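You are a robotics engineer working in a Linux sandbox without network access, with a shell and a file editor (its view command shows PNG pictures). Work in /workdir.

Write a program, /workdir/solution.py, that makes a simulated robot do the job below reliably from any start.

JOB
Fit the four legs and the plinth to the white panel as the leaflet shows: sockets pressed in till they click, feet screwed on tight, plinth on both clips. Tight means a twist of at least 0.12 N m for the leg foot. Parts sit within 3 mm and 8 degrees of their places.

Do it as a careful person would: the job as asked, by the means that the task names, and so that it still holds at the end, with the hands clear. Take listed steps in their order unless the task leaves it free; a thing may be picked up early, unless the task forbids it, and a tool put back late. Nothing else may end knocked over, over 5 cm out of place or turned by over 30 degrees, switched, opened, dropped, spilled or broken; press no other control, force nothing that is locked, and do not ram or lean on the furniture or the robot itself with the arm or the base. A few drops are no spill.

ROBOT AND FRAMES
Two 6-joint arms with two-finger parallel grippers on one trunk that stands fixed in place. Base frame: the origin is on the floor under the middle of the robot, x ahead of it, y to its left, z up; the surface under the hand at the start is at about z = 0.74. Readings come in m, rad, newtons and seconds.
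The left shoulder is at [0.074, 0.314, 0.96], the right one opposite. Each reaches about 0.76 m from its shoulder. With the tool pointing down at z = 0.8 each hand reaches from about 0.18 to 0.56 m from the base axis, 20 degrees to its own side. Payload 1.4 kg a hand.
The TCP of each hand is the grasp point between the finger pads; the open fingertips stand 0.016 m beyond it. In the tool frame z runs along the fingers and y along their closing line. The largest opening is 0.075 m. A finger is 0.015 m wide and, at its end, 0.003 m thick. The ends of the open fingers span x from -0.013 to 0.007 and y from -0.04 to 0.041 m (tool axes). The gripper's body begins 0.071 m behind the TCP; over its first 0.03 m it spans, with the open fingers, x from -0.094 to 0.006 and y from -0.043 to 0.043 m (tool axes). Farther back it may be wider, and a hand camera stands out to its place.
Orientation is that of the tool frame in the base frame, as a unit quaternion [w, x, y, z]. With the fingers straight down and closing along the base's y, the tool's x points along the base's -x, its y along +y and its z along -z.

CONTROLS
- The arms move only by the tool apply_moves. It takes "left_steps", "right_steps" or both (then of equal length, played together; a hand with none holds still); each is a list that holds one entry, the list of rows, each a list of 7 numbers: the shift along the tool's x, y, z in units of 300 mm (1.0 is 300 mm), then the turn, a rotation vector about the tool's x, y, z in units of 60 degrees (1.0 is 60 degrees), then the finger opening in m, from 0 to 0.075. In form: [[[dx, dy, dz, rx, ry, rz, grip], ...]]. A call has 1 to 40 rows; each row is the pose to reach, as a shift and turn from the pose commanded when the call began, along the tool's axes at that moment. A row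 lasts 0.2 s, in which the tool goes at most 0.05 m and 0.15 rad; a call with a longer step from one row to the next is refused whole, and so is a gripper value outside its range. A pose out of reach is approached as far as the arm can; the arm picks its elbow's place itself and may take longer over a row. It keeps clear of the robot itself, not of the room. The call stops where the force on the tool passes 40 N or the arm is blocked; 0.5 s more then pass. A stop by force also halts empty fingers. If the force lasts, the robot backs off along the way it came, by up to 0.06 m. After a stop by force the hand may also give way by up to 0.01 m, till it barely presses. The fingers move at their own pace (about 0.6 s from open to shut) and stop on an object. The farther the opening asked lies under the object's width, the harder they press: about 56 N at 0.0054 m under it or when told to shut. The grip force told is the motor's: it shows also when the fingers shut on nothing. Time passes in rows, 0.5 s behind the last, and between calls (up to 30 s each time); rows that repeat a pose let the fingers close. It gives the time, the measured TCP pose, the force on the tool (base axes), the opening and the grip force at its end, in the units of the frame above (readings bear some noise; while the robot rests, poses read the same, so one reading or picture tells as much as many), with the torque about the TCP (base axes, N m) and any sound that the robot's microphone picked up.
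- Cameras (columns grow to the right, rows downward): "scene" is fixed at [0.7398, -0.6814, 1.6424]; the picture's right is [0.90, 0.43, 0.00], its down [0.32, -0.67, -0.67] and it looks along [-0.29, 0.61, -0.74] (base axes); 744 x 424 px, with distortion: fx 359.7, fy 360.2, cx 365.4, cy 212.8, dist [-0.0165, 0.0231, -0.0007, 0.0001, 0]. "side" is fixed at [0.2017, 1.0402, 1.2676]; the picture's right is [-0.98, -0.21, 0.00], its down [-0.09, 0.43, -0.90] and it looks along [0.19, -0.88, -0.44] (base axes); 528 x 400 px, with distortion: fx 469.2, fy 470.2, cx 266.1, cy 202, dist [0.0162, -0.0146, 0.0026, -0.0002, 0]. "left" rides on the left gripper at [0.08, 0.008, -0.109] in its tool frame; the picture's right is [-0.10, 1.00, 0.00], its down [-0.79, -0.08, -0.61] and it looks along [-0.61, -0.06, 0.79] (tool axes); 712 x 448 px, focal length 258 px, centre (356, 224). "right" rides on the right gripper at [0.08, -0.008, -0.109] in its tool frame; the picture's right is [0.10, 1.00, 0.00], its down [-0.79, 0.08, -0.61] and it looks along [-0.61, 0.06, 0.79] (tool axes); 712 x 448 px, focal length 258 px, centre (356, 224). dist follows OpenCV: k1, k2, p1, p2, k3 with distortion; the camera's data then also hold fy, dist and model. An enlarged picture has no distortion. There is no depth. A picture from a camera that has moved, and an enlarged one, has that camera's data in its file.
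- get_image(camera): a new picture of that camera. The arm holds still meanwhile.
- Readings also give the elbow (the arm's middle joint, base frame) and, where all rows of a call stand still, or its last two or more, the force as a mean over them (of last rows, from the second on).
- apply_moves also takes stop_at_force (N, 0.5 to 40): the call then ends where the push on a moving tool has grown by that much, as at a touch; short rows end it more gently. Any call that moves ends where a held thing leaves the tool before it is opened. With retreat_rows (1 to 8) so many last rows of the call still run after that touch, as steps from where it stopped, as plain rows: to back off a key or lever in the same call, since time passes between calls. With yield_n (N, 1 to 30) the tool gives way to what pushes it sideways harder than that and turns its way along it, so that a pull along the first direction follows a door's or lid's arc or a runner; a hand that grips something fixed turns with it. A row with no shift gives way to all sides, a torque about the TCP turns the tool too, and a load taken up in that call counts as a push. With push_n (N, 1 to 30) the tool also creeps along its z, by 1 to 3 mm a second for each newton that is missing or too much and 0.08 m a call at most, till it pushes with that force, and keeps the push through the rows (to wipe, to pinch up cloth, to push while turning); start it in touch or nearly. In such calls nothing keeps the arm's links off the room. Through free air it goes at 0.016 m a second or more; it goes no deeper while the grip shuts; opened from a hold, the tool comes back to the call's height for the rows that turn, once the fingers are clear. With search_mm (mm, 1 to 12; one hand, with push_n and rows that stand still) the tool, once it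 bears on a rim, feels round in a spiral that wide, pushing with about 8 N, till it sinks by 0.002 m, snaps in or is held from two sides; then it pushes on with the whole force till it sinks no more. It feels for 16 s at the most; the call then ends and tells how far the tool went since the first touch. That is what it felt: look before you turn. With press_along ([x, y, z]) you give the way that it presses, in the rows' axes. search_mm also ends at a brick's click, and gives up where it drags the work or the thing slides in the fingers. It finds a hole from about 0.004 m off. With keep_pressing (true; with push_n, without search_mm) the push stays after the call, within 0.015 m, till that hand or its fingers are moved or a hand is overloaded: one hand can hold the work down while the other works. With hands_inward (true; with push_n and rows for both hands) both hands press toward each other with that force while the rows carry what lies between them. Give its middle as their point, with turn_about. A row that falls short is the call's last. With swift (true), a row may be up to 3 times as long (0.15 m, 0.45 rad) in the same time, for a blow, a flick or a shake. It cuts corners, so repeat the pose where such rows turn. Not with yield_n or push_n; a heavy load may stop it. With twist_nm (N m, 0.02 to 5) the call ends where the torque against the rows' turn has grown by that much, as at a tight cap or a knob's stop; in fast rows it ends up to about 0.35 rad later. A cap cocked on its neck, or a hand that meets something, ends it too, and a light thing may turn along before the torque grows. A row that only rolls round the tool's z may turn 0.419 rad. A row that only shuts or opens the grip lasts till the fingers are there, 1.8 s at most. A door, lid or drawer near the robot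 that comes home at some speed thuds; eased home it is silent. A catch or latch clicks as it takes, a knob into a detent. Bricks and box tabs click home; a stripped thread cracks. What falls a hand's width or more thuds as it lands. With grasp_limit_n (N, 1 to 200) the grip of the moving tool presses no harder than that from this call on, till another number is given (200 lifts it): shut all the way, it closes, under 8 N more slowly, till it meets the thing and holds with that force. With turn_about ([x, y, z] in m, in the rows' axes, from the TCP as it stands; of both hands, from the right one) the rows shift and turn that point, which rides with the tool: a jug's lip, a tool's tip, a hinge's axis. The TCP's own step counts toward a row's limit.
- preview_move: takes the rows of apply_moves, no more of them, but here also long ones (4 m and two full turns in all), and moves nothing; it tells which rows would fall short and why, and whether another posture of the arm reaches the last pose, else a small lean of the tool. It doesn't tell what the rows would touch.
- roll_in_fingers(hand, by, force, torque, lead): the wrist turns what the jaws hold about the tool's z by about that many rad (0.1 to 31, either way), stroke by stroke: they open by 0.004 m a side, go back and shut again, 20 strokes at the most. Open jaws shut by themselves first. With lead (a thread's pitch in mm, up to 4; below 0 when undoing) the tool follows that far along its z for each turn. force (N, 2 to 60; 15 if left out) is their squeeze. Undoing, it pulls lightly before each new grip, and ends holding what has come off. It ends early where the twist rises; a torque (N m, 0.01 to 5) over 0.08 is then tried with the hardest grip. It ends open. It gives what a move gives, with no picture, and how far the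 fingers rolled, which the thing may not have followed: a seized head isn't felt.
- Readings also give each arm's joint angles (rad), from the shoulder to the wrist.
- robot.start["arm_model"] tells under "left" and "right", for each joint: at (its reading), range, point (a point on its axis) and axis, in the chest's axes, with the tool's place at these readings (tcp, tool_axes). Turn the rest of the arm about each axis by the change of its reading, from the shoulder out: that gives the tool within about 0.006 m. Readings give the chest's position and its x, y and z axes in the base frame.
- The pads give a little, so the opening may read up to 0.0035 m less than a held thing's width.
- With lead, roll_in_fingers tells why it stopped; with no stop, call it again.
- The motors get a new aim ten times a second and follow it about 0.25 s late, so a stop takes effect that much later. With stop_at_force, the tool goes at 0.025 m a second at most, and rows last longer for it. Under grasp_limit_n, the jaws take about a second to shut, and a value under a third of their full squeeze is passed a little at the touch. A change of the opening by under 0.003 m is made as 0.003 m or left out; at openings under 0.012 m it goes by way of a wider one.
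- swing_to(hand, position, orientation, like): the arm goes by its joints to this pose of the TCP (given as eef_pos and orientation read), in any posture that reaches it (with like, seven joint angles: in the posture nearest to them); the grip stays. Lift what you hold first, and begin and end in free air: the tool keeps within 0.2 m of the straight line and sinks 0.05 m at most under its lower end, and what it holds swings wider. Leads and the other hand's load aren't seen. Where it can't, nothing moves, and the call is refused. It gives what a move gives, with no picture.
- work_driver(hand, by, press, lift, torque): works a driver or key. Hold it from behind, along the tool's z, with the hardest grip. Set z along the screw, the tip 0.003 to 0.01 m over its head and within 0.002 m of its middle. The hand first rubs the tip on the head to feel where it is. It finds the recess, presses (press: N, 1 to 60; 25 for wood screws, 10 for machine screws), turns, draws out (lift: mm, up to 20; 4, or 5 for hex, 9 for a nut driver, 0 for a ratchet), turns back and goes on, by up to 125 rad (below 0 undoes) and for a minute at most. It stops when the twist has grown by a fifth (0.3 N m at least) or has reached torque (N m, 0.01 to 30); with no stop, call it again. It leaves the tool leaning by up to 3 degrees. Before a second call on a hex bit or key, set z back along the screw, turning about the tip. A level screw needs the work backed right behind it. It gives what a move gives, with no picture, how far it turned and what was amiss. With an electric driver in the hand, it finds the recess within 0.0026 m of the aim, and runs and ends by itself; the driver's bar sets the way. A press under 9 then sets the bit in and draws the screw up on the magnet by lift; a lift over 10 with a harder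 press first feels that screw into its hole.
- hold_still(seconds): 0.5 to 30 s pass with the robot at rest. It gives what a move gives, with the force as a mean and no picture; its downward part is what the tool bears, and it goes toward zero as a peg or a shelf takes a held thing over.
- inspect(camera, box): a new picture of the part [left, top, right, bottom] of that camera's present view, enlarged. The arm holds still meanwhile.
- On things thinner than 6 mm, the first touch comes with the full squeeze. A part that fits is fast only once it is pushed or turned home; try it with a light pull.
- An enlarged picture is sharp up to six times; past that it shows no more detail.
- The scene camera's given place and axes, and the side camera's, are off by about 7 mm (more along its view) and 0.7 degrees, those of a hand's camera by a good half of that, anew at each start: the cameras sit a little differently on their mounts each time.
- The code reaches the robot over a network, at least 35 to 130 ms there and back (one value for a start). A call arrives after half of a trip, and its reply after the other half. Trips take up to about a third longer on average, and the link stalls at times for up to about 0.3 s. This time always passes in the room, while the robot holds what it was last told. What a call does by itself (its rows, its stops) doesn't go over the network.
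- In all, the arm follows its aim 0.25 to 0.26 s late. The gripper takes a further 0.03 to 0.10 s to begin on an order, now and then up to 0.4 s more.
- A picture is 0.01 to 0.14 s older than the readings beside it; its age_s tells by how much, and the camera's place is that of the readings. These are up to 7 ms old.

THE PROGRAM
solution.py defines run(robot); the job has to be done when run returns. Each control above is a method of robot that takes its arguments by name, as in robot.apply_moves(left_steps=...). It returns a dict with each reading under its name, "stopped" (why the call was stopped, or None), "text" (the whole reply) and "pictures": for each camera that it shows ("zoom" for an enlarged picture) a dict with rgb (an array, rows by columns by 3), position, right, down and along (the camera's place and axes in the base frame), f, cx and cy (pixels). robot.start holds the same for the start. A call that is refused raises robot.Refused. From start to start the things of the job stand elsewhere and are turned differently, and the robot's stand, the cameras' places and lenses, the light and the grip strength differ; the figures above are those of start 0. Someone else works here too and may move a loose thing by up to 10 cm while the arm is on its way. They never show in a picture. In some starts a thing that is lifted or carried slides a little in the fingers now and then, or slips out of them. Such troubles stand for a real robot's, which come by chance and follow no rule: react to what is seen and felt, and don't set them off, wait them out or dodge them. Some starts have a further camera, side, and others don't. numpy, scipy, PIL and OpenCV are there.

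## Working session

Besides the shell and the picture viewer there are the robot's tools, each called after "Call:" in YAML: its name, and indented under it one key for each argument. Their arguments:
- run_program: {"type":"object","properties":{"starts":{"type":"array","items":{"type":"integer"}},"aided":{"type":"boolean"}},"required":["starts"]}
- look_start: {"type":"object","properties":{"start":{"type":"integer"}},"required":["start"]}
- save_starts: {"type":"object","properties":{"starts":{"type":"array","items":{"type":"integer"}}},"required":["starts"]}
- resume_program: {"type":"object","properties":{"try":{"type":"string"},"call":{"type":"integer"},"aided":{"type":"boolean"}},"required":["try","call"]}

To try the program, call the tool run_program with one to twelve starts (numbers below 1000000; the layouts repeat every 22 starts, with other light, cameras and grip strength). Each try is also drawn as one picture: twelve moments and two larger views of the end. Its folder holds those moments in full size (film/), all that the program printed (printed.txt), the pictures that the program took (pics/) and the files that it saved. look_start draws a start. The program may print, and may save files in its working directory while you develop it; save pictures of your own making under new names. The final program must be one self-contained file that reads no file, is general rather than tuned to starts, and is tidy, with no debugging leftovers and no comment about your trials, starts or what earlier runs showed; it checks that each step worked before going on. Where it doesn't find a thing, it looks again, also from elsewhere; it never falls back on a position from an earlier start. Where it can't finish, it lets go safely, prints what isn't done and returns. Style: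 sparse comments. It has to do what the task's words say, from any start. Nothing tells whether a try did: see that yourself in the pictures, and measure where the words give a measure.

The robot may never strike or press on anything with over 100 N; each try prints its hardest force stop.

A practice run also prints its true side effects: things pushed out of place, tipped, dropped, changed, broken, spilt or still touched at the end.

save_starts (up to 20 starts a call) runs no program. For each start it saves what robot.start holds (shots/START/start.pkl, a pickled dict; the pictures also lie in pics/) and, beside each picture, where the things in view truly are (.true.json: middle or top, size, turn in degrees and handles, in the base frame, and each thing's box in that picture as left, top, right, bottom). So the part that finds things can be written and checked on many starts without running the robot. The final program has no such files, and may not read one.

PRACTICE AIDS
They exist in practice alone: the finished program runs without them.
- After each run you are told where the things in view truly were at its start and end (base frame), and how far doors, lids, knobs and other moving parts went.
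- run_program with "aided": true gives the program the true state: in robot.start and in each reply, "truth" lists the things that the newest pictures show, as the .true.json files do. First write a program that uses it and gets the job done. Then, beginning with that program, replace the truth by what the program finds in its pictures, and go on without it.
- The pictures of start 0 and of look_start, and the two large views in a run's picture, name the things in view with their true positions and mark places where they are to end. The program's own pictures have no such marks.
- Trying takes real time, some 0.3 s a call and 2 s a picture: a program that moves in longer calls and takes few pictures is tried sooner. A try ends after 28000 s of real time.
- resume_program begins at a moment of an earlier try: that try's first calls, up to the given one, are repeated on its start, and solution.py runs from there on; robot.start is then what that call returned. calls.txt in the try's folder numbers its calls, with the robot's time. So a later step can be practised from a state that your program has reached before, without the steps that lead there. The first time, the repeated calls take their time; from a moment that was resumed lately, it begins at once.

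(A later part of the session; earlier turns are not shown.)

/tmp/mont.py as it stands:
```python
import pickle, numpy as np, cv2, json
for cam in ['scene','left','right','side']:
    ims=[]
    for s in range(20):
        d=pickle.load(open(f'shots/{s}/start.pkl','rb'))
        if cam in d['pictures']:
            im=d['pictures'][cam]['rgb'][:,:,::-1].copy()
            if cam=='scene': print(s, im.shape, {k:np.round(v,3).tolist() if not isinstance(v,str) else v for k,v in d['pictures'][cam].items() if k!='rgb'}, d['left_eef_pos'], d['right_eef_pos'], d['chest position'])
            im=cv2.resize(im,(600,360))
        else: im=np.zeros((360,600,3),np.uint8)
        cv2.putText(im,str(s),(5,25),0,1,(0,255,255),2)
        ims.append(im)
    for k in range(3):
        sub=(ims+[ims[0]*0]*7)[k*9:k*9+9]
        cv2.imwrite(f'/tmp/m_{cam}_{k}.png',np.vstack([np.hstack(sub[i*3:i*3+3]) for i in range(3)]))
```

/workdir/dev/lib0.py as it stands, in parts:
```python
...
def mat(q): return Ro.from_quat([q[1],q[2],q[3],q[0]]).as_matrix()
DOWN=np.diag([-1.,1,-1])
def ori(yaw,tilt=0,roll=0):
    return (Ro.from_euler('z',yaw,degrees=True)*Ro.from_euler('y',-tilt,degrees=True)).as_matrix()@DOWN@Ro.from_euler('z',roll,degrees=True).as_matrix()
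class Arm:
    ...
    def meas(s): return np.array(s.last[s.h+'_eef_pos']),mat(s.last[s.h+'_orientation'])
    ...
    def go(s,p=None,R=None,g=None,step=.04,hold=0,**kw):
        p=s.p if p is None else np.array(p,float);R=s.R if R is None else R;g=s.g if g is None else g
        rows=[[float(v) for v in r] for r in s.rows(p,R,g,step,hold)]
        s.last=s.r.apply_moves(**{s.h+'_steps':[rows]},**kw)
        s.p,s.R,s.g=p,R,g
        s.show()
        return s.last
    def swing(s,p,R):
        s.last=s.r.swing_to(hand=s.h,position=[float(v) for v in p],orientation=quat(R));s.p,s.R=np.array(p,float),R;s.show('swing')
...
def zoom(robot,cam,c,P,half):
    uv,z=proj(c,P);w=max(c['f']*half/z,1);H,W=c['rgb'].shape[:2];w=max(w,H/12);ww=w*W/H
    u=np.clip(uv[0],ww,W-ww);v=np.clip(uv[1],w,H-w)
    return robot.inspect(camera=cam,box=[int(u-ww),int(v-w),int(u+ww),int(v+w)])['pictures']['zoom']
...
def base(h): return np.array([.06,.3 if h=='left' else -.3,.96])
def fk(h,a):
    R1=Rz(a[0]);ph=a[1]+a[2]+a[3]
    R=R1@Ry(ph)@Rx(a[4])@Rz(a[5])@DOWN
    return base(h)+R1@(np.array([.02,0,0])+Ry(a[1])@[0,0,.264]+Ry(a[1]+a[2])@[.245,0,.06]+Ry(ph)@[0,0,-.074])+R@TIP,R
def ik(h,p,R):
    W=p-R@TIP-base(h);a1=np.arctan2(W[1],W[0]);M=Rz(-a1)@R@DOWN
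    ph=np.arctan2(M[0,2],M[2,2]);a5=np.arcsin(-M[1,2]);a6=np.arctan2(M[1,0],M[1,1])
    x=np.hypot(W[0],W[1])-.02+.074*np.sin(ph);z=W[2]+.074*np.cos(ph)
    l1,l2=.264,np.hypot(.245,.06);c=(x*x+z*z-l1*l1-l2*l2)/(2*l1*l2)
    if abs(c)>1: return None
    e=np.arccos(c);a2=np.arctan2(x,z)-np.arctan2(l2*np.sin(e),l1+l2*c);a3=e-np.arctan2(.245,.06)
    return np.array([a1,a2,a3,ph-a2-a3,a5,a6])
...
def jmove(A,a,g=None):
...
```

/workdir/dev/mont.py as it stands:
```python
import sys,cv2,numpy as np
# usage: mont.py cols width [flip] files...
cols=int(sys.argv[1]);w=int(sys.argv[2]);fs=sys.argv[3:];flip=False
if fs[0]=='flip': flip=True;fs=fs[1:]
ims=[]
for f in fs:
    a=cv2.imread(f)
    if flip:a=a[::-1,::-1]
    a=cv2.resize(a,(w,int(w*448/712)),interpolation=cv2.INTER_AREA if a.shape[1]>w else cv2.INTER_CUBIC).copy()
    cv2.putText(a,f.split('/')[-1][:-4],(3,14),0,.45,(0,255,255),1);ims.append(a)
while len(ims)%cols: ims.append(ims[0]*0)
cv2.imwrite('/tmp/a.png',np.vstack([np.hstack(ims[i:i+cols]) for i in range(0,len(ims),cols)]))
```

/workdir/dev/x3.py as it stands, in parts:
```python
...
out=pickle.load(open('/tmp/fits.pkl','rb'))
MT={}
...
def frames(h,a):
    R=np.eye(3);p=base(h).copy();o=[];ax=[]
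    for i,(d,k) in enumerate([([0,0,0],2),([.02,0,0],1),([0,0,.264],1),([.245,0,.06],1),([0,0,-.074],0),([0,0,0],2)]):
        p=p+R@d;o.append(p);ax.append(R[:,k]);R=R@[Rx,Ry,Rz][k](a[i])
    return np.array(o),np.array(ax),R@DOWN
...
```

```bash
cd /workdir; cat > dev/x4.py <<'E'
from x3 import *
for s in out:
  for h in MT:
    X=[];Y=[];D=[]
    for e in out[s]:
        if e['h']!=h: continue
        r=e['r'];p=np.array(r[h+'_eef_pos']);a=ik(h,p,mat(r[h+'_orientation']));o,ax,R=frames(h,a)
        J=np.vstack([np.cross(ax,p-o).T,ax.T]);Y.append(J.T@np.r_[r[h+'_contact_force'],r[h+'_torque']]);X.append(a-e['cmd']);D.append(e['dir'])
    X,Y,D=map(np.array,(X,Y,D))
    print(s,h,'kp',((X*Y).sum(0)/(X*X).sum(0)).round(0),'corr',np.array([np.corrcoef(X[:,i],Y[:,i])[0,1] for i in range(6)]).round(2),'lag',(-X*D).mean(0).round(4)*1e3,'sd',(X*D).std(0).round(4)*1e3,'mean',X.mean(0).round(4)*1e3)
E
python3 dev/x4.py
```

```text
2 left kp [ 38. -37. 108. -65.   7.   8.] corr [ 0.29 -0.54  0.8  -0.56  0.37  0.38] lag [ 3.1  9.8 11.4  8.5  8.   9.9] sd [3.9 4.  7.3 6.1 4.2 3.5] mean [ 0.6 -1.8  3.5 -2.2 -0.5 -0.6]
2 right kp [ 69. -14.  88. -28.   2.   0.] corr [ 0.59 -0.22  0.65 -0.38  0.01  0.03] lag [4.1 8.3 9.3 9.3 7.1 6.1] sd [4.5 4.8 5.9 6.  4.1 5.4] mean [ 0.4  0.7 -0.6  2.3 -1.1 -0.8]
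3 left kp [ 32. -41.  97. -48.  -3.  11.] corr [ 0.28 -0.54  0.72 -0.56 -0.11  0.52] lag [ 1.3  7.6 11.2  7.7  7.3  9.2] sd [3.9 4.6 6.  5.5 4.7 4.3] mean [ 0.6 -5.2  0.7  2.3 -2.6  0.8]
3 right kp [ 51. -48. 115. -62.  -0.   1.] corr [ 0.34 -0.71  0.72 -0.4  -0.05  0.03] lag [ 5.2 10.5  8.4  7.8  9.5  6.4] sd [ 3.4  8.2 10.6  7.3  3.8  3.9] mean [-0.3 -3.4  3.5 -0.8 -1.9  1.1]
9 left kp [ 57. -53. 124. -45.  -3.  14.] corr [ 0.56 -0.59  0.8  -0.37 -0.17  0.47] lag [ 5.5  9.3 11.1  8.4  9.5  7.8] sd [3.6 5.1 8.2 5.7 3.8 3.1] mean [-0.1 -1.3  3.1  0.2 -0.9 -0.5]
9 right kp [ 66. -27.  65. -57.   2.   5.] corr [ 0.41 -0.38  0.54 -0.55  0.1   0.27] lag [ 3.4  8.  11.2  7.5  9.5  8. ] sd [2.9 6.3 9.2 6.8 2.1 3.4] mean [ 0.1 -1.8  3.6 -1.  -0.2 -0.6]
```

```bash
cd /workdir; for s in 2 3 9; do stat -c '%y %n' runs/008_start$s/solution.py runs/008_start$s/log.pkl runs/008_start$s/film.png; done; stat -c '%y %n' solution.py; python3 - <<'E'
import cv2,numpy as np,pickle
ims=[]
for s in range(9,20):
    d=pickle.load(open(f'/workdir/shots/{s}/start.pkl','rb'))
    im=cv2.resize(d['pictures']['left']['rgb'][:,:,::-1],(440,277));cv2.putText(im,str(s),(5,25),0,1,(0,255,255),2);ims.append(im)
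ims.append(ims[0]*0)
cv2.imwrite('/tmp/a.png',np.vstack([np.hstack(ims[i:i+4]) for i in (0,4,8)]))
E
```

```text
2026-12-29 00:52:49.248013174 +0000 runs/008_start2/solution.py
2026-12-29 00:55:00.974283185 +0000 runs/008_start2/log.pkl
1970-01-01 00:00:00.000000000 +0000 runs/008_start2/film.png
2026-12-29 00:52:49.041721347 +0000 runs/008_start3/solution.py
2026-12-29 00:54:53.486282911 +0000 runs/008_start3/log.pkl
1970-01-01 00:00:00.000000000 +0000 runs/008_start3/film.png
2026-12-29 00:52:49.538881527 +0000 runs/008_start9/solution.py
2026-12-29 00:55:15.754283725 +0000 runs/008_start9/log.pkl
1970-01-01 00:00:00.000000000 +0000 runs/008_start9/film.png
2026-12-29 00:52:34.491523084 +0000 solution.py
```

View /tmp/a.png

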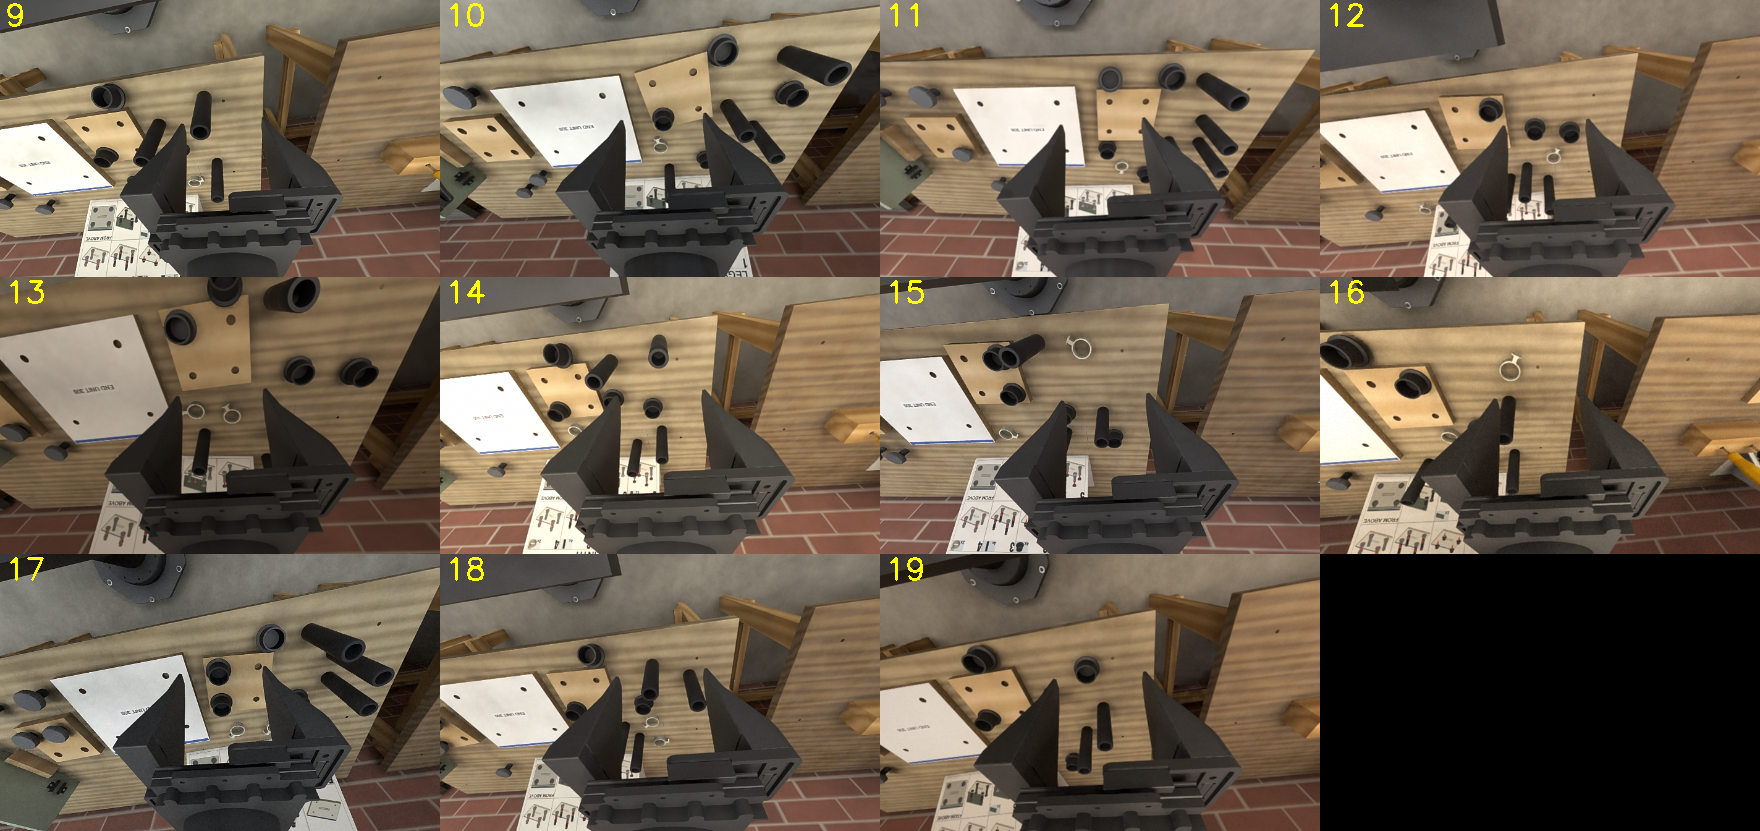

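```bash
cd /workdir; cat dev/lib0.py > solution.py; cat >> solution.py <<'E'
def run(robot):
    import os
    print(os.getcwd(), os.path.exists('/workdir/dev/lib0.py'))
    L=Arm(robot,'left');Rr=Arm(robot,'right')
    L.show=Rr.show=lambda *a:None
    Rr.go([0.3,-0.4,1.0],ori(0))
    log=[]
    def rep(tag,pic=False):
        p,R=L.meas();a=ik('left',p,R);c=ik('left',L.p,L.R)
        print(tag,'t %.1f'%L.last['clock'],'p',(p*1000).round(1),'cmd',(L.p*1000).round(0),'c-q',((c-a)*1000).round(0),L.last.get('left_mean force',L.last['left_contact_force']),L.last['left_torque'],L.last['stopped'])
        if pic: log.append(dict(h='left',cmd=c,r={k:v for k,v in L.last.items() if k not in('pictures','truth')},c=robot.get_image(camera='left')['pictures']['left']))
    L.go([0.40,0.15,0.97],ori(-25,15),g=0)
    L.go([0.46,0.0,0.80],ori(-35,20));rep('b',1)
    p,R=L.meas();L.swing(p+[0,0,.002],R);rep('swing')
    L.go([0.46,0.0,0.78],ori(-35,20),hold=2);rep('c',1)
    for i in range(9):
        L.go(L.p-[0,0,.005],hold=2);rep('down',i%2==0)
        if L.last['stopped']:break
    p,R=L.meas();L.swing([.46,0,.81],ori(-35,20));rep('swing')
    L.go([.46,0,.75],step=.01,stop_at_force=8);rep('stop');print(L.last['text'][:200])
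    L.p,L.R=L.meas();L.go(hold=2);rep('hold')
    L.go(L.p+[0,0,.03],hold=2);rep('up');L.go(L.p-[0,0,.02],hold=2);rep('dn')
    L.go(hold=15,push_n=20,press_along=[float(v) for v in L.R.T@[0,0,-1]]);rep('push',1)
    L.p,L.R=L.meas();L.go(hold=2);rep('hold')
    L.go(L.p-[0,0,.012],hold=2);rep('press')
    L.go(L.p+[0,.03,0],step=.005,hold=2);rep('drag')
    L.go(L.p+[0,0,.05]);rep('up')
    pickle.dump(log,open('log.pkl','wb'))
E
```

```text
(no output)
```

Call:
run_program:
  starts: [2]
  aided: true

```text
start 2: the program ran to its end; ended at 36 s after 32 calls; force stops 0; side effects: lg panel is still touched; picture: runs/009_start2/film.png
truly, at the start (base frame, m): leg tube middle [0.3, 0.429, 0.803], turned -15.0 degrees; leg tube middle [0.439, 0.523, 0.803], turned 159.0 degrees; leg tube middle [0.582, 0.303, 0.803], turned 83.0 degrees; leg tube middle [0.588, 0.471, 0.803], turned 169.0 degrees; plinth clip middle [0.506, 0.33, 0.748], turned 109.0 degrees; plinth clip middle [0.528, 0.224, 0.748], turned -166.0 degrees; plinth board middle [0.455, -0.43, 0.82], turned -172.0 degrees; leg socket middle [0.236, 0.325, 0.76], turned -127.0 degrees; leg socket middle [0.246, 0.232, 0.76], turned -71.0 degrees; leg socket middle [0.486, 0.416, 0.76], turned 25.0 degrees; leg socket middle [0.406, 0.225, 0.767], turned -90.0 degrees; leg foot middle [0.359, -0.254, 0.768], turned -84.0 degrees; leg foot middle [0.644, -0.254, 0.762], turned 115.0 degrees; leg foot middle [0.264, -0.205, 0.762], turned 110.0 degrees; leg foot middle [0.455, -0.332, 0.768], turned -84.0 degrees; end unit floor middle [0.41, 0.0, 0.749], turned -90.0 degrees
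truly, at the end (base frame, m): leg tube middle [0.3, 0.429, 0.803], turned -15.0 degrees; leg tube middle [0.439, 0.523, 0.803], turned 159.0 degrees; leg tube middle [0.582, 0.303, 0.803], turned 83.0 degrees; leg tube middle [0.588, 0.471, 0.803], turned 169.0 degrees; plinth clip middle [0.506, 0.33, 0.748], turned 109.0 degrees; plinth clip middle [0.528, 0.224, 0.748], turned -166.0 degrees; plinth board middle [0.455, -0.43, 0.82], turned -172.0 degrees; leg socket middle [0.236, 0.325, 0.76], turned -127.0 degrees; leg socket middle [0.246, 0.232, 0.76], turned -71.0 degrees; leg socket middle [0.486, 0.416, 0.76], turned 25.0 degrees; leg socket middle [0.406, 0.225, 0.767], turned -90.0 degrees; leg foot middle [0.359, -0.254, 0.768], turned -84.0 degrees; leg foot middle [0.644, -0.254, 0.762], turned 115.0 degrees; leg foot middle [0.264, -0.205, 0.762], turned 110.0 degrees; leg foot middle [0.455, -0.332, 0.768], turned -84.0 degrees; end unit floor middle [0.41, 0.0, 0.749], turned -90.0 degrees
2] None
down t 13.4 p [463.9  -1.7 777.2] cmd [460.   0. 760.] c-q [ -3.  30.  14. -28.   4.   5.] [0.24, 1.03, 6.22] [0.01, 0.16, -0.07] None
down t 14.6 p [463.8  -1.9 777. ] cmd [460.   0. 755.] c-q [ -2.  39.  18. -40.   4.   7.] [1.18, 0.37, 8.52] [0.06, 0.16, -0.07] None
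down t 15.8 p [463.7  -1.9 776.7] cmd [460.   0. 750.] c-q [ -2.  49.  20. -52.   4.   6.] [0.58, 0.87, 10.05] [0.05, 0.21, -0.05] None
down t 17.0 p [463.9  -1.7 776.2] cmd [460.   0. 745.] c-q [ -3.  58.  22. -63.   4.   7.] [-3.39, 3.65, 11.88] [0.02, 0.19, -0.06] None
down t 18.2 p [463.9  -1.7 775.9] cmd [460.   0. 740.] c-q [ -3.  68.  24. -75.   4.   7.] [-3.56, 3.79, 13.33] [0.06, 0.18, -0.04] None
down t 19.4 p [463.9  -1.5 775.4] cmd [460.   0. 735.] c-q [ -2.  79.  21. -83.   1.   5.] [-7.17, 5.87, 15.42] [0.07, 0.1, -0.05] None
swing t 20.4 p [450.8   8.5 790.4] cmd [460.   0. 810.] c-q [ -3. -28. -23.  -2.   2.   7.] [4.9, -3.4, -3.3] [-0.04, -0.04, -0.04] None
stop t 23.3 p [463.   -1.9 778.2] cmd [460.   0. 750.] c-q [ -1.  52.  22. -59.   2.   5.] [0.3, -0.3, 1.1] [0.05, 0.01, -0.03] stopped in row 7 (left hand): the force on the tool changed by as much as was asked; the commanded pose now lies on the row's line, as far along as the tool got
clock: 23.3
left_eef_pos: [0.463, -0.0019, 0.7782]
left_orientation: [0.172, 0.298, 0.937, -0.055]
left_contact_force: [0.3, -0.3, 1.1]
left_torque: [0.05, 0.01, -0.03]
left_gripper_width: 0.0
left_fi
hold t 24.4 p [463.   -2.  778.2] cmd [463.  -2. 778.] c-q [ 0. -0.  0. -0. -0. -0.] [0.43, 0.08, 0.3] [-0.01, 0.0, 0.0] None
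up t 25.6 p [456.    3.1 792.2] cmd [463.  -2. 808.] c-q [ -0. -18. -28.  15.   2.  -0.] [0.09, 0.15, -3.73] [-0.05, -0.03, -0.02] None
dn t 26.8 p [464.8  -2.9 793.1] cmd [463.  -2. 788.] c-q [-1. 11. -3.  4. -0. -1.] [-0.16, 0.3, 2.34] [-0.01, 0.02, -0.02] None
push t 30.5 p [464.7  -3.  774.7] cmd [463.  -2. 788.] c-q [ -0. -22. -19.  52.   0.  -1.] [-4.31, 3.34, 13.41] [0.15, 0.16, 0.0] None
hold t 31.9 p [464.7  -3.  774.7] cmd [465.  -3. 775.] c-q [0. 0. 0. 0. 0. 0.] [-8.77, 6.55, 20.11] [0.08, 0.13, -0.01] None
press t 33.0 p [464.7  -3.3 773.9] cmd [465.  -3. 763.] c-q [  0.  20.  10. -31.  -0.  -0.] [-11.02, 8.5, 24.91] [0.1, 0.14, 0.0] None
drag t 35.4 p [466.5   1.4 774. ] cmd [465.  27. 763.] c-q [ 19.  -2.  42.   7.  56. -28.] [-4.68, 0.36, 23.74] [0.2, 0.28, 0.07] None
up t 36.4 p [466.3   1.4 777.3] cmd [465.  27. 813.] c-q [ 20. -81. -18. 149.  54. -29.] [6.4, -7.4, 5.7] [-0.02, 0.2, 0.0] None
```

```bash
cd /workdir; head -12 runs/009_start2/printed.txt
```

```text
/workdir/runs/009_start2 True
b t 6.5 p [458.9   4.  803.7] cmd [460.   0. 800.] c-q [ -7.  18. -17.  -2.   9.   8.] [-7.4, 5.8, 0.6] [0.02, 0.11, -0.04] None
swing t 7.4 p [459.7   3.9 805.1] cmd [459.   4. 806.] c-q [-1. -1. -0.  4.  2.  1.] [3.2, -2.6, -0.7] [0.0, -0.02, 0.02] None
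c t 8.5 p [463.   -0.5 786.9] cmd [460.   0. 780.] c-q [-4. 11.  8. -7.  6.  8.] [-1.67, 2.13, 1.62] [0.0, 0.07, -0.03] None
down t 9.8 p [464.1  -1.2 782.7] cmd [460.   0. 775.] c-q [ -4.   9.  14. -10.   6.   8.] [0.22, 0.52, 1.66] [0.04, 0.09, -0.08] None
down t 11.0 p [463.9  -1.8 779. ] cmd [460.   0. 770.] c-q [-3. 13. 11. -9.  7.  7.] [0.26, 0.06, 2.33] [-0.01, 0.06, -0.04] None
down t 12.2 p [464.1  -1.5 777.5] cmd [460.   0. 765.] c-q [ -4.  21.  10. -14.   6.   8.] [1.22, -0.11, 5.21] [0.02, 0.14, -0.02] None
down t 13.4 p [463.9  -1.7 777.2] cmd [460.   0. 760.] c-q [ -3.  30.  14. -28.   4.   5.] [0.24, 1.03, 6.22] [0.01, 0.16, -0.07] None
down t 14.6 p [463.8  -1.9 777. ] cmd [460.   0. 755.] c-q [ -2.  39.  18. -40.   4.   7.] [1.18, 0.37, 8.52] [0.06, 0.16, -0.07] None
down t 15.8 p [463.7  -1.9 776.7] cmd [460.   0. 750.] c-q [ -2.  49.  20. -52.   4.   6.] [0.58, 0.87, 10.05] [0.05, 0.21, -0.05] None
down t 17.0 p [463.9  -1.7 776.2] cmd [460.   0. 745.] c-q [ -3.  58.  22. -63.   4.   7.] [-3.39, 3.65, 11.88] [0.02, 0.19, -0.06] None
down t 18.2 p [463.9  -1.7 775.9] cmd [460.   0. 740.] c-q [ -3.  68.  24. -75.   4.   7.] [-3.56, 3.79, 13.33] [0.06, 0.18, -0.04] None
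```

```bash
cd /workdir; cat >> dev/lib0.py <<'E'
def frames(h,a):
    R=np.eye(3);p=base(h).copy();o=[];ax=[]
    for i,(d,k) in enumerate([([0,0,0],2),([.02,0,0],1),([0,0,.264],1),([.245,0,.06],1),([0,0,-.074],0),([0,0,0],2)]):
        p=p+R@d;o.append(p);ax.append(R[:,k]);R=R@[Rx,Ry,Rz][k](a[i])
    return np.array(o),np.array(ax),R@DOWN
def jac(h,a,p=None):
    o,ax,R=frames(h,a);p=fk(h,a)[0] if p is None else p
    return np.vstack([np.cross(ax,p-o).T,ax.T])
E
cat dev/lib0.py > solution.py; cat >> solution.py <<'E'
def run(robot):
    L=Arm(robot,'left');Rr=Arm(robot,'right')
    L.show=Rr.show=lambda *a:None
    Rr.go([0.3,-0.4,1.0],ori(0))
    log=[];X=[];Y=[]
    def rep(tag,pic=False):
        p,R=L.meas();a=ik('left',p,R);c=ik('left',L.p,L.R);F=np.r_[L.last.get('left_mean force',L.last['left_contact_force']),L.last['left_torque']]
        X.append(c-a);Y.append(-jac('left',a).T@F)
        print(tag,'p',(p*1000).round(1),'cz',round(L.p[2]*1000),'c-q',((c-a)*1000).round(0),'tau',Y[-1].round(2),F[:3].round(0),L.last['stopped'])
        if pic: log.append(dict(h='left',cmd=c,r={k:v for k,v in L.last.items() if k not in('pictures','truth')},c=robot.get_image(camera='left')['pictures']['left']))
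    L.go([0.36,0.15,0.97],ori(-25,15),g=0)
    L.go([0.36,0.09,0.80],ori(-35,20));rep('b',1)
    L.go([0.36,0.09,0.765],hold=2);rep('c',1)
    a0=ik('left',*L.meas());KP=np.array([80,80,80,20,10,10.])
    for F in [[0,0,-10],[0,0,-20],[0,0,-30],[0,0,-36],[5,0,-25],[-5,0,-25],[0,5,-25],[0,-5,-25],[0,0,-10],[0,0,0]]:
        jmove(L,a0+jac('left',a0)[:3].T@F/KP)
        if L.last['stopped']: print(L.last['stopped']);break
        L.go(hold=3);rep(F,F[0]==F[1]==0)
    X=np.array(X);Y=np.array(Y);print((X*Y).sum(0)/(X*X).sum(0))
    L.swing([.36,.09,.9],ori(-35,20))
    # side push on the panel's edge
    L.swing([.50,-.02,.9],ori(-35,25))
    L.swing([.255,.12,.85],ori(-35,10));L.go([.255,.12,.762],step=.02);rep('e')
    for i in range(5):L.go(L.p+[.012,0,0],hold=2);rep('side')
    L.go(L.p+[-.05,0,.01]);L.go(L.p+[0,0,.15])
    pickle.dump(log,open('log.pkl','wb'))
E
```

```text
(no output)
```

Call:
run_program:
  starts: [2]
  aided: true

```text
start 2: the program crashed; ended at 37 s after 36 calls; force stops 0; side effects: none; picture: runs/010_start2/film.png
truly, at the start (base frame, m): leg tube middle [0.3, 0.429, 0.803], turned -15.0 degrees; leg tube middle [0.439, 0.523, 0.803], turned 159.0 degrees; leg tube middle [0.582, 0.303, 0.803], turned 83.0 degrees; leg tube middle [0.588, 0.471, 0.803], turned 169.0 degrees; plinth clip middle [0.506, 0.33, 0.748], turned 109.0 degrees; plinth clip middle [0.528, 0.224, 0.748], turned -166.0 degrees; plinth board middle [0.455, -0.43, 0.82], turned -172.0 degrees; leg socket middle [0.236, 0.325, 0.76], turned -127.0 degrees; leg socket middle [0.246, 0.232, 0.76], turned -71.0 degrees; leg socket middle [0.486, 0.416, 0.76], turned 25.0 degrees; leg socket middle [0.406, 0.225, 0.767], turned -90.0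 degrees; leg foot middle [0.359, -0.254, 0.768], turned -84.0 degrees; leg foot middle [0.644, -0.254, 0.762], turned 115.0 degrees; leg foot middle [0.264, -0.205, 0.762], turned 110.0 degrees; leg foot middle [0.455, -0.332, 0.768], turned -84.0 degrees; end unit floor middle [0.41, 0.0, 0.749], turned -90.0 degrees
truly, at the end (base frame, m): leg tube middle [0.3, 0.429, 0.803], turned -15.0 degrees; leg tube middle [0.439, 0.523, 0.803], turned 159.0 degrees; leg tube middle [0.582, 0.303, 0.803], turned 83.0 degrees; leg tube middle [0.588, 0.471, 0.803], turned 169.0 degrees; plinth clip middle [0.506, 0.33, 0.748], turned 109.0 degrees; plinth clip middle [0.528, 0.224, 0.748], turned -166.0 degrees; plinth board middle [0.455, -0.43, 0.82], turned -172.0 degrees; leg socket middle [0.236, 0.325, 0.76], turned -127.0 degrees; leg socket middle [0.246, 0.232, 0.76], turned -71.0 degrees; leg socket middle [0.486, 0.416, 0.76], turned 25.0 degrees; leg socket middle [0.406, 0.225, 0.767], turned -90.0 degrees; leg foot middle [0.359, -0.254, 0.768], turned -84.0 degrees; leg foot middle [0.644, -0.254, 0.762], turned 115.0 degrees; leg foot middle [0.264, -0.205, 0.762], turned 110.0 degrees; leg foot middle [0.455, -0.332, 0.768], turned -84.0 degrees; socket block middle [0.362, 0.269, 0.749], turned -90.0 degrees
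b p [362.5  89.2 805. ] cz 800 c-q [ -2.  14.  -0.   1.  -3. -12.] tau [-0.27  0.39 -0.51 -0.62 -0.14  0.05] [-2.  2.  3.] None
c p [364.1  87.8 776.5] cz 765 c-q [ -1.  28.  14. -27.  -5. -13.] tau [-0.24  3.09  1.2  -0.18 -0.06 -0.01] [-2.  2. 10.] None
[0, 0, -10] p [363.4  88.1 776.2] cz 755 c-q [ 1. 43. 30. 17. -1. -1.] tau [-0.21  3.04  1.13 -0.23 -0.01  0.05] [-2.  2. 10.] None
[0, 0, -20] p [362.4  88.8 775. ] cz 736 c-q [-1. 85. 55. 41.  2. -0.] tau [-0.03  6.72  4.04  0.57  0.02 -0.04] [-1.  0. 20.] None
[0, 0, -30] p [357.5  91.6 769.2] cz 720 c-q [ -0. 118.  74.  65.   3.  -2.] tau [-0.04  9.15  5.35  0.74  0.03 -0.  ] [-1.  1. 27.] None
[0, 0, -36] p [356.7  92.1 768.4] cz 712 c-q [ -0. 141.  93.  73.   3.  -2.] tau [-0.05 11.06  6.39  0.8   0.04 -0.03] [-1.  1. 33.] None
[5, 0, -25] p [364.2  90.8 774.6] cz 734 c-q [  8.  92.  56.  -7.  44. -12.] tau [ 0.84  7.23  2.82 -0.47  0.4  -0.13] [-6.  1. 24.] None
[-5, 0, -25] p [356.7  89.6 772.4] cz 724 c-q [-10. 114.  83.  94. -39.   8.] tau [-0.87  9.37  6.59  1.48 -0.39  0.11] [ 3.  1. 26.] None
[0, 5, -25] p [359.   94.2 770.8] cz 726 c-q [ 14. 107.  75.  82.  64. -18.] tau [ 1.38  8.59  4.92  0.61  0.71 -0.26] [-4. -2. 26.] None
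[0, -5, -25] p [361.5  86.7 774.7] cz 732 c-q [-17. 101.  51.  25. -60.  14.] tau [-1.26  7.88  3.94  0.13 -0.6   0.21] [-1.  5. 25.] None
[0, 0, -10] p [363.1  87.9 776.2] cz 755 c-q [ 2. 44. 27. 21. -2. -2.] tau [-0.3   3.84  2.14  0.18 -0.09  0.04] [-0.  1. 12.] None
[0, 0, 0] p [364.3  87.6 777.3] cz 776 c-q [ 1.  2.  1. -1. -3. -1.] tau [-0.23  0.51  0.33  0.1  -0.09 -0.  ] [0. 1. 1.] None
[84.6774 79.4603 69.7384 11.407  10.2717  9.0777]
Traceback (most recent call last):
  File "solution.py", line 97, in run
    L.swing([.255,.12,.85],ori(-35,10));L.go([.255,.12,.762],step=.02);rep('e')
                                                                       ~~~^^^^^
  File "solution.py", line 82, in rep
    X.append(c-a);Y.append(-jac('left',a).T@F)
    ^^^^^^^^
AttributeError: 'numpy.ndarray' object has no attribute 'append'
```

```bash
cd /workdir; head -6 runs/010_start2/printed.txt
```

```text
b p [362.5  89.2 805. ] cz 800 c-q [ -2.  14.  -0.   1.  -3. -12.] tau [-0.27  0.39 -0.51 -0.62 -0.14  0.05] [-2.  2.  3.] None
c p [364.1  87.8 776.5] cz 765 c-q [ -1.  28.  14. -27.  -5. -13.] tau [-0.24  3.09  1.2  -0.18 -0.06 -0.01] [-2.  2. 10.] None
[0, 0, -10] p [363.4  88.1 776.2] cz 755 c-q [ 1. 43. 30. 17. -1. -1.] tau [-0.21  3.04  1.13 -0.23 -0.01  0.05] [-2.  2. 10.] None
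[0, 0, -20] p [362.4  88.8 775. ] cz 736 c-q [-1. 85. 55. 41.  2. -0.] tau [-0.03  6.72  4.04  0.57  0.02 -0.04] [-1.  0. 20.] None
[0, 0, -30] p [357.5  91.6 769.2] cz 720 c-q [ -0. 118.  74.  65.   3.  -2.] tau [-0.04  9.15  5.35  0.74  0.03 -0.  ] [-1.  1. 27.] None
[0, 0, -36] p [356.7  92.1 768.4] cz 712 c-q [ -0. 141.  93.  73.   3.  -2.] tau [-0.05 11.06  6.39  0.8   0.04 -0.03] [-1.  1. 33.] None
```

```bash
cd /workdir; cat dev/lib0.py > solution.py; cat >> solution.py <<'E'
def run(robot):
    L=Arm(robot,'left');Rr=Arm(robot,'right')
    L.show=Rr.show=lambda *a:None
    def J(A,p,R,g=None): jmove(A,ik(A.h,np.array(p,float),R),g); print(A.h,(A.meas()[0]-A.p).round(3),A.last['stopped'],A.last[A.h+'_gripper_width'],A.last[A.h+'_finger_force'])
    J(Rr,[0.36,-0.25,1.05],ori(60,50))
    J(Rr,[0.40,-0.15,1.06],ori(90,72))
    J(L,[.35,.3,.97],ori(0))
    J(L,[.36,.12,.93],ori(0))
    robot.get_image(camera='right');robot.inspect(camera='right',box=[160,0,552,246])
    J(L,[.40,.12,.93],ori(-90))
    robot.inspect(camera='right',box=[160,0,552,246])
    J(L,[.406,.225,.9],ori(0,5));L.go([.406,.225,.778],step=.02);L.go(g=0,hold=4);L.go([.406,.225,.92])
    J(L,[.40,.10,1.0],ori(-70,50))
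    c=robot.get_image(camera='right')['pictures']['right'];zoom(robot,'right',c,L.p,.05)
    c=robot.get_image(camera='left')['pictures']['left'];zoom(robot,'left',c,L.p,.05)
    J(L,[.40,.10,.98],ori(0,5))
    c=robot.get_image(camera='right')['pictures']['right'];zoom(robot,'right',c,L.p,.04)
    J(L,[.406,.225,.9],ori(0,5));L.go([.406,.225,.78],step=.02);L.go(g=.075,hold=4);L.go([.406,.225,.95])
    J(L,[.3,.429,.95],ori(0,5));L.go([.3,.429,.845],step=.02);L.go(g=0,hold=4);L.go([.3,.429,1.0])
    J(L,[.40,.15,1.04],ori(-70,50))
    c=robot.get_image(camera='right')['pictures']['right'];zoom(robot,'right',c,L.p+L.R[:,2]*.07,.06)
    J(L,[.3,.429,1.0],ori(0,5));L.go([.3,.429,.847],step=.02);L.go(g=.075,hold=4);L.go([.3,.429,.95])
E
```

```text
(no output)
```

Call:
run_program:
  starts: [2]
  aided: true

```text
start 2: the program ran to its end; ended at 52 s after 35 calls; force stops 0; side effects: lg tube0 on the floor; picture: runs/011_start2/film.png
truly, at the start (base frame, m): leg tube middle [0.3, 0.429, 0.803], turned -15.0 degrees; leg tube middle [0.439, 0.523, 0.803], turned 159.0 degrees; leg tube middle [0.582, 0.303, 0.803], turned 83.0 degrees; leg tube middle [0.588, 0.471, 0.803], turned 169.0 degrees; plinth clip middle [0.506, 0.33, 0.748], turned 109.0 degrees; plinth clip middle [0.528, 0.224, 0.748], turned -166.0 degrees; plinth board middle [0.455, -0.43, 0.82], turned -172.0 degrees; leg socket middle [0.236, 0.325, 0.76], turned -127.0 degrees; leg socket middle [0.246, 0.232, 0.76], turned -71.0 degrees; leg socket middle [0.486, 0.416, 0.76], turned 25.0 degrees; leg socket middle [0.406, 0.225, 0.767], turned -90.0 degrees; leg foot middle [0.359, -0.254, 0.768], turned -84.0 degrees; leg foot middle [0.644, -0.254, 0.762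], turned 115.0 degrees; leg foot middle [0.264, -0.205, 0.762], turned 110.0 degrees; leg foot middle [0.455, -0.332, 0.768], turned -84.0 degrees; end unit floor middle [0.41, 0.0, 0.749], turned -90.0 degrees
truly, at the end (base frame, m): leg tube middle [0.036, 0.423, 0.017], turned -75.0 degrees; leg tube middle [0.439, 0.523, 0.803], turned 159.0 degrees; leg tube middle [0.582, 0.303, 0.803], turned 83.0 degrees; leg tube middle [0.588, 0.471, 0.803], turned 169.0 degrees; plinth clip middle [0.506, 0.33, 0.748], turned 109.0 degrees; plinth clip middle [0.528, 0.224, 0.748], turned -166.0 degrees; plinth board middle [0.455, -0.43, 0.82], turned -172.0 degrees; leg socket middle [0.236, 0.325, 0.76], turned -127.0 degrees; leg socket middle [0.246, 0.232, 0.76], turned -71.0 degrees; leg socket middle [0.486, 0.416, 0.76], turned 25.0 degrees; leg socket middle [0.408, 0.226, 0.778], turned -90.0 degrees; leg foot middle [0.359, -0.254, 0.768], turned -84.0 degrees; leg foot middle [0.644, -0.254, 0.762], turned 115.0 degrees; leg foot middle [0.264, -0.205, 0.762], turned 110.0 degrees; leg foot middle [0.455, -0.332, 0.768], turned -84.0 degrees; socket block middle [0.36, 0.269, 0.749], turned -92.0 degrees
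right [ 0.    -0.001 -0.002] None 0.0749 0.0
right [-0.001 -0.002 -0.001] None 0.0749 0.0
left [-0.004  0.002  0.002] None 0.0749 0.0
left [-0.001  0.002 -0.   ] None 0.0749 0.0
left [-0.     0.003  0.002] None 0.0749 0.0
left [ 0.    -0.001 -0.002] None 0.0749 0.0
left [ 0.001  0.002 -0.003] None 0.0418 58.1
left [0.    0.001 0.001] None 0.0418 58.4
left [ 0.002  0.001 -0.003] None 0.0418 58.7
left [0.001 0.002 0.001] None 0.0749 0.0
left [ 0.002  0.003 -0.028] None 0.0 45.0
left [-0.002 -0.003 -0.025] None 0.0 45.2
```

```bash
cd /workdir; python3 dev/mont.py 2 800 flip runs/011_start2/pics/*zoom.png; ls runs/011_start2/pics/*zoom.png
```

```text
runs/011_start2/pics/007_zoom.png
runs/011_start2/pics/009_zoom.png
runs/011_start2/pics/018_zoom.png
runs/011_start2/pics/020_zoom.png
runs/011_start2/pics/024_zoom.png
runs/011_start2/pics/038_zoom.png
```

View /tmp/a.png

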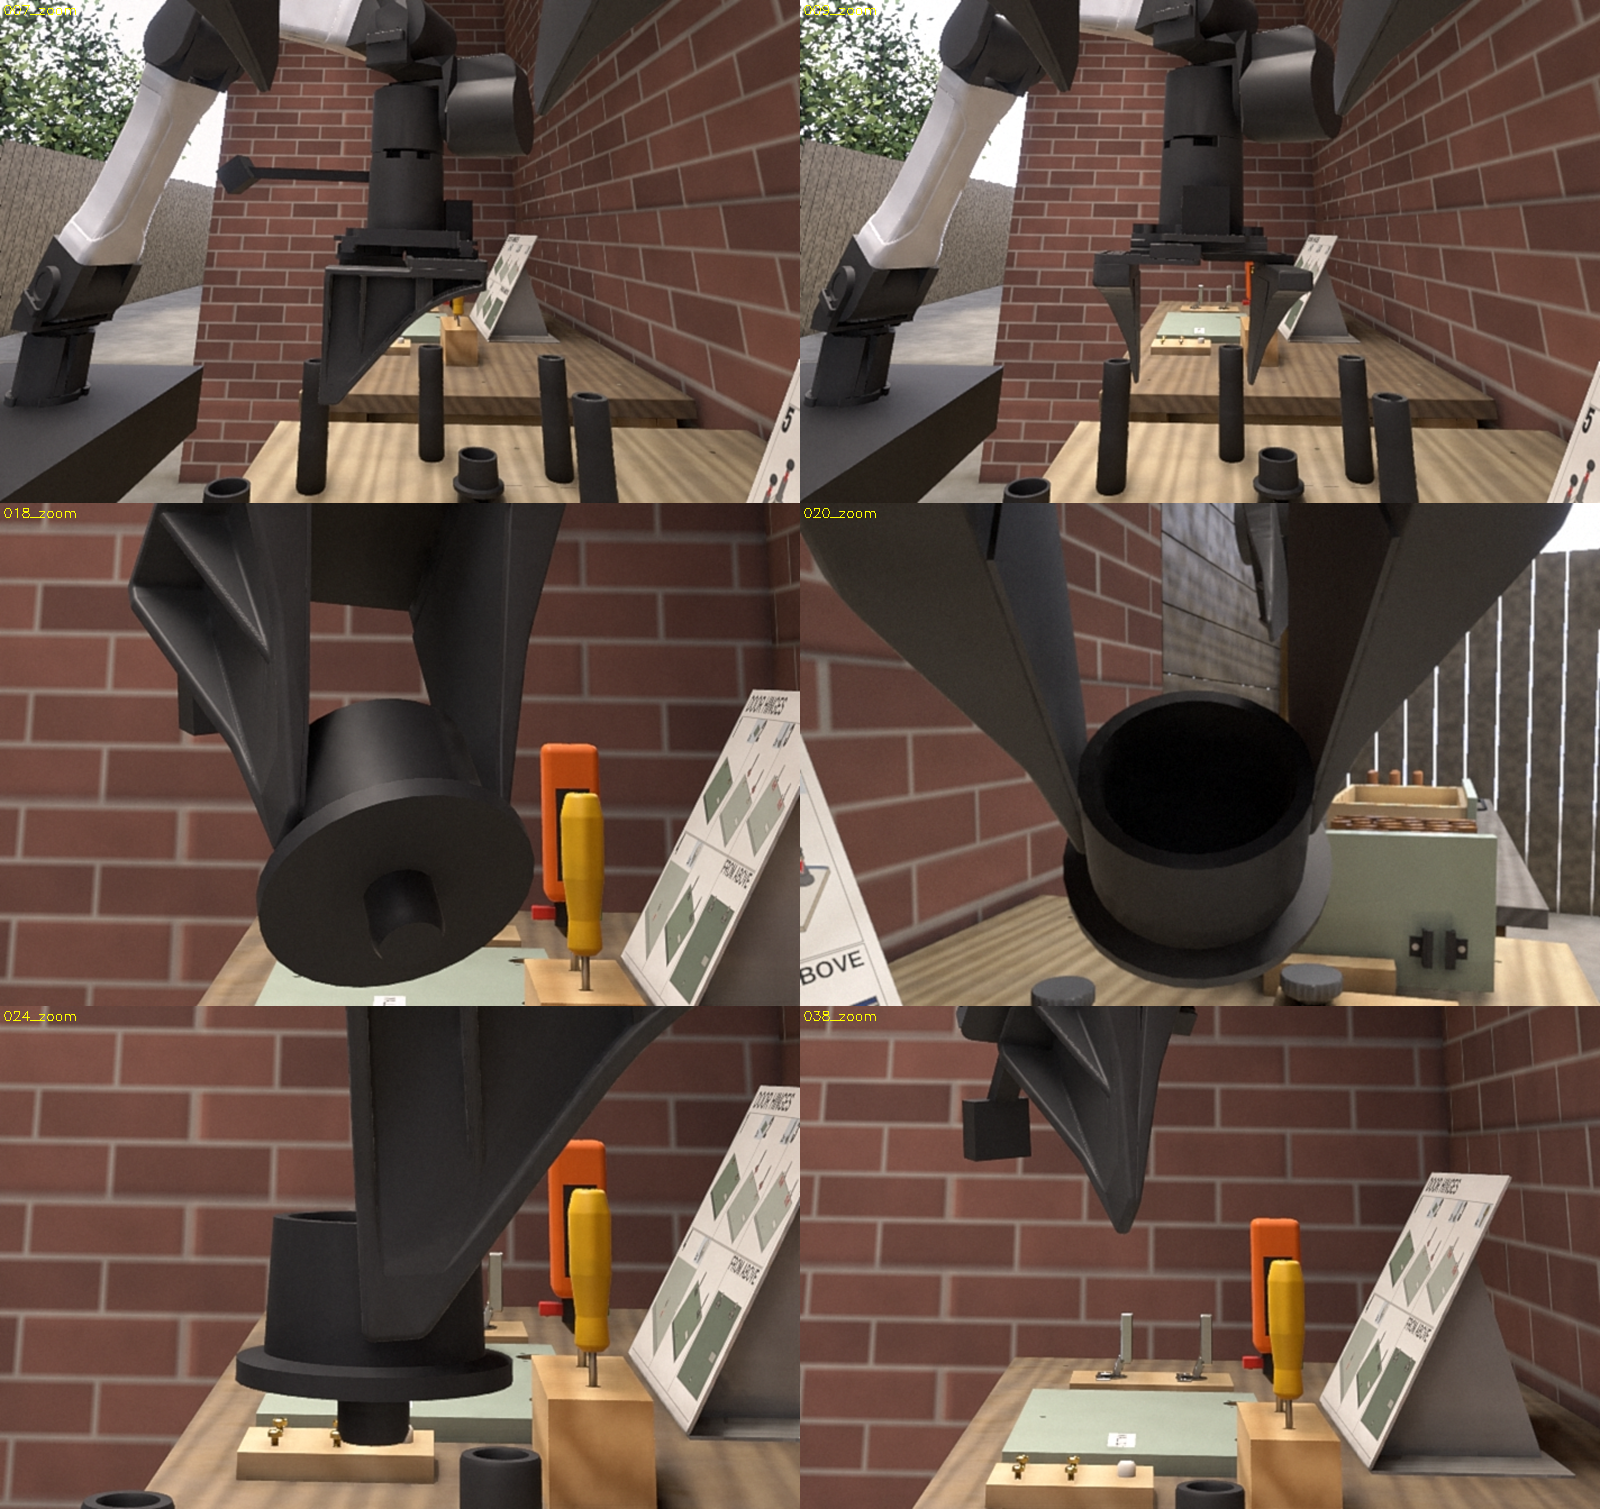

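```bash
cd /workdir; tail -14 runs/011_start2/calls.txt | cut -c1-200; python3 dev/mont.py 2 700 runs/011_start2/film/0[89]* runs/011_start2/film/1*
```

```text
22 29.3 s apply_moves
23 31.1 s apply_moves
24 32.6 s apply_moves
25 34.4 s apply_moves
26 36.2 s apply_moves
27 38.1 s apply_moves
28 39.9 s apply_moves
29 43.1 s apply_moves
30 43.2 s get_image
31 43.3 s inspect
32 46.3 s apply_moves
33 48.4 s apply_moves
34 50.6 s apply_moves
35 51.8 s apply_moves
```

View /tmp/a.png

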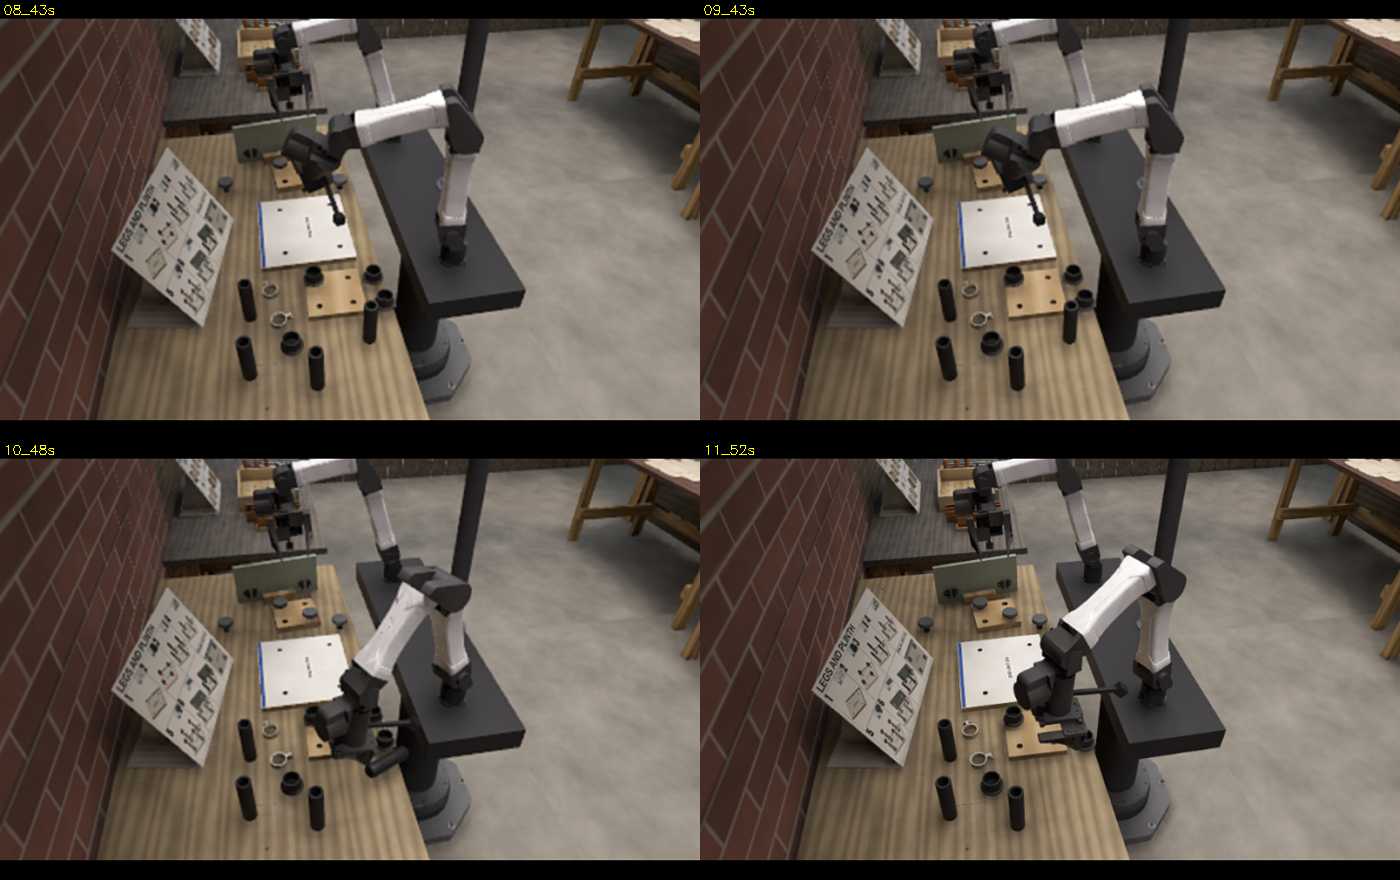

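```bash
cd /workdir; cat dev/lib0.py > solution.py; cat >> solution.py <<'E'
def run(robot):
    L=Arm(robot,'left');L.p=np.array([.3,.429,.95]);L.R=ori(0,5)
    L.go([.3,.429,.845],step=.02);robot.get_image(camera='left');L.go(g=0,hold=4);robot.get_image(camera='left');r=L.go([.3,.429,1.0]);robot.get_image(camera='left')
    print([k for k in r if 'short' in k or 'sound' in k], r['text'][-300:])
E
```

```text
(no output)
```

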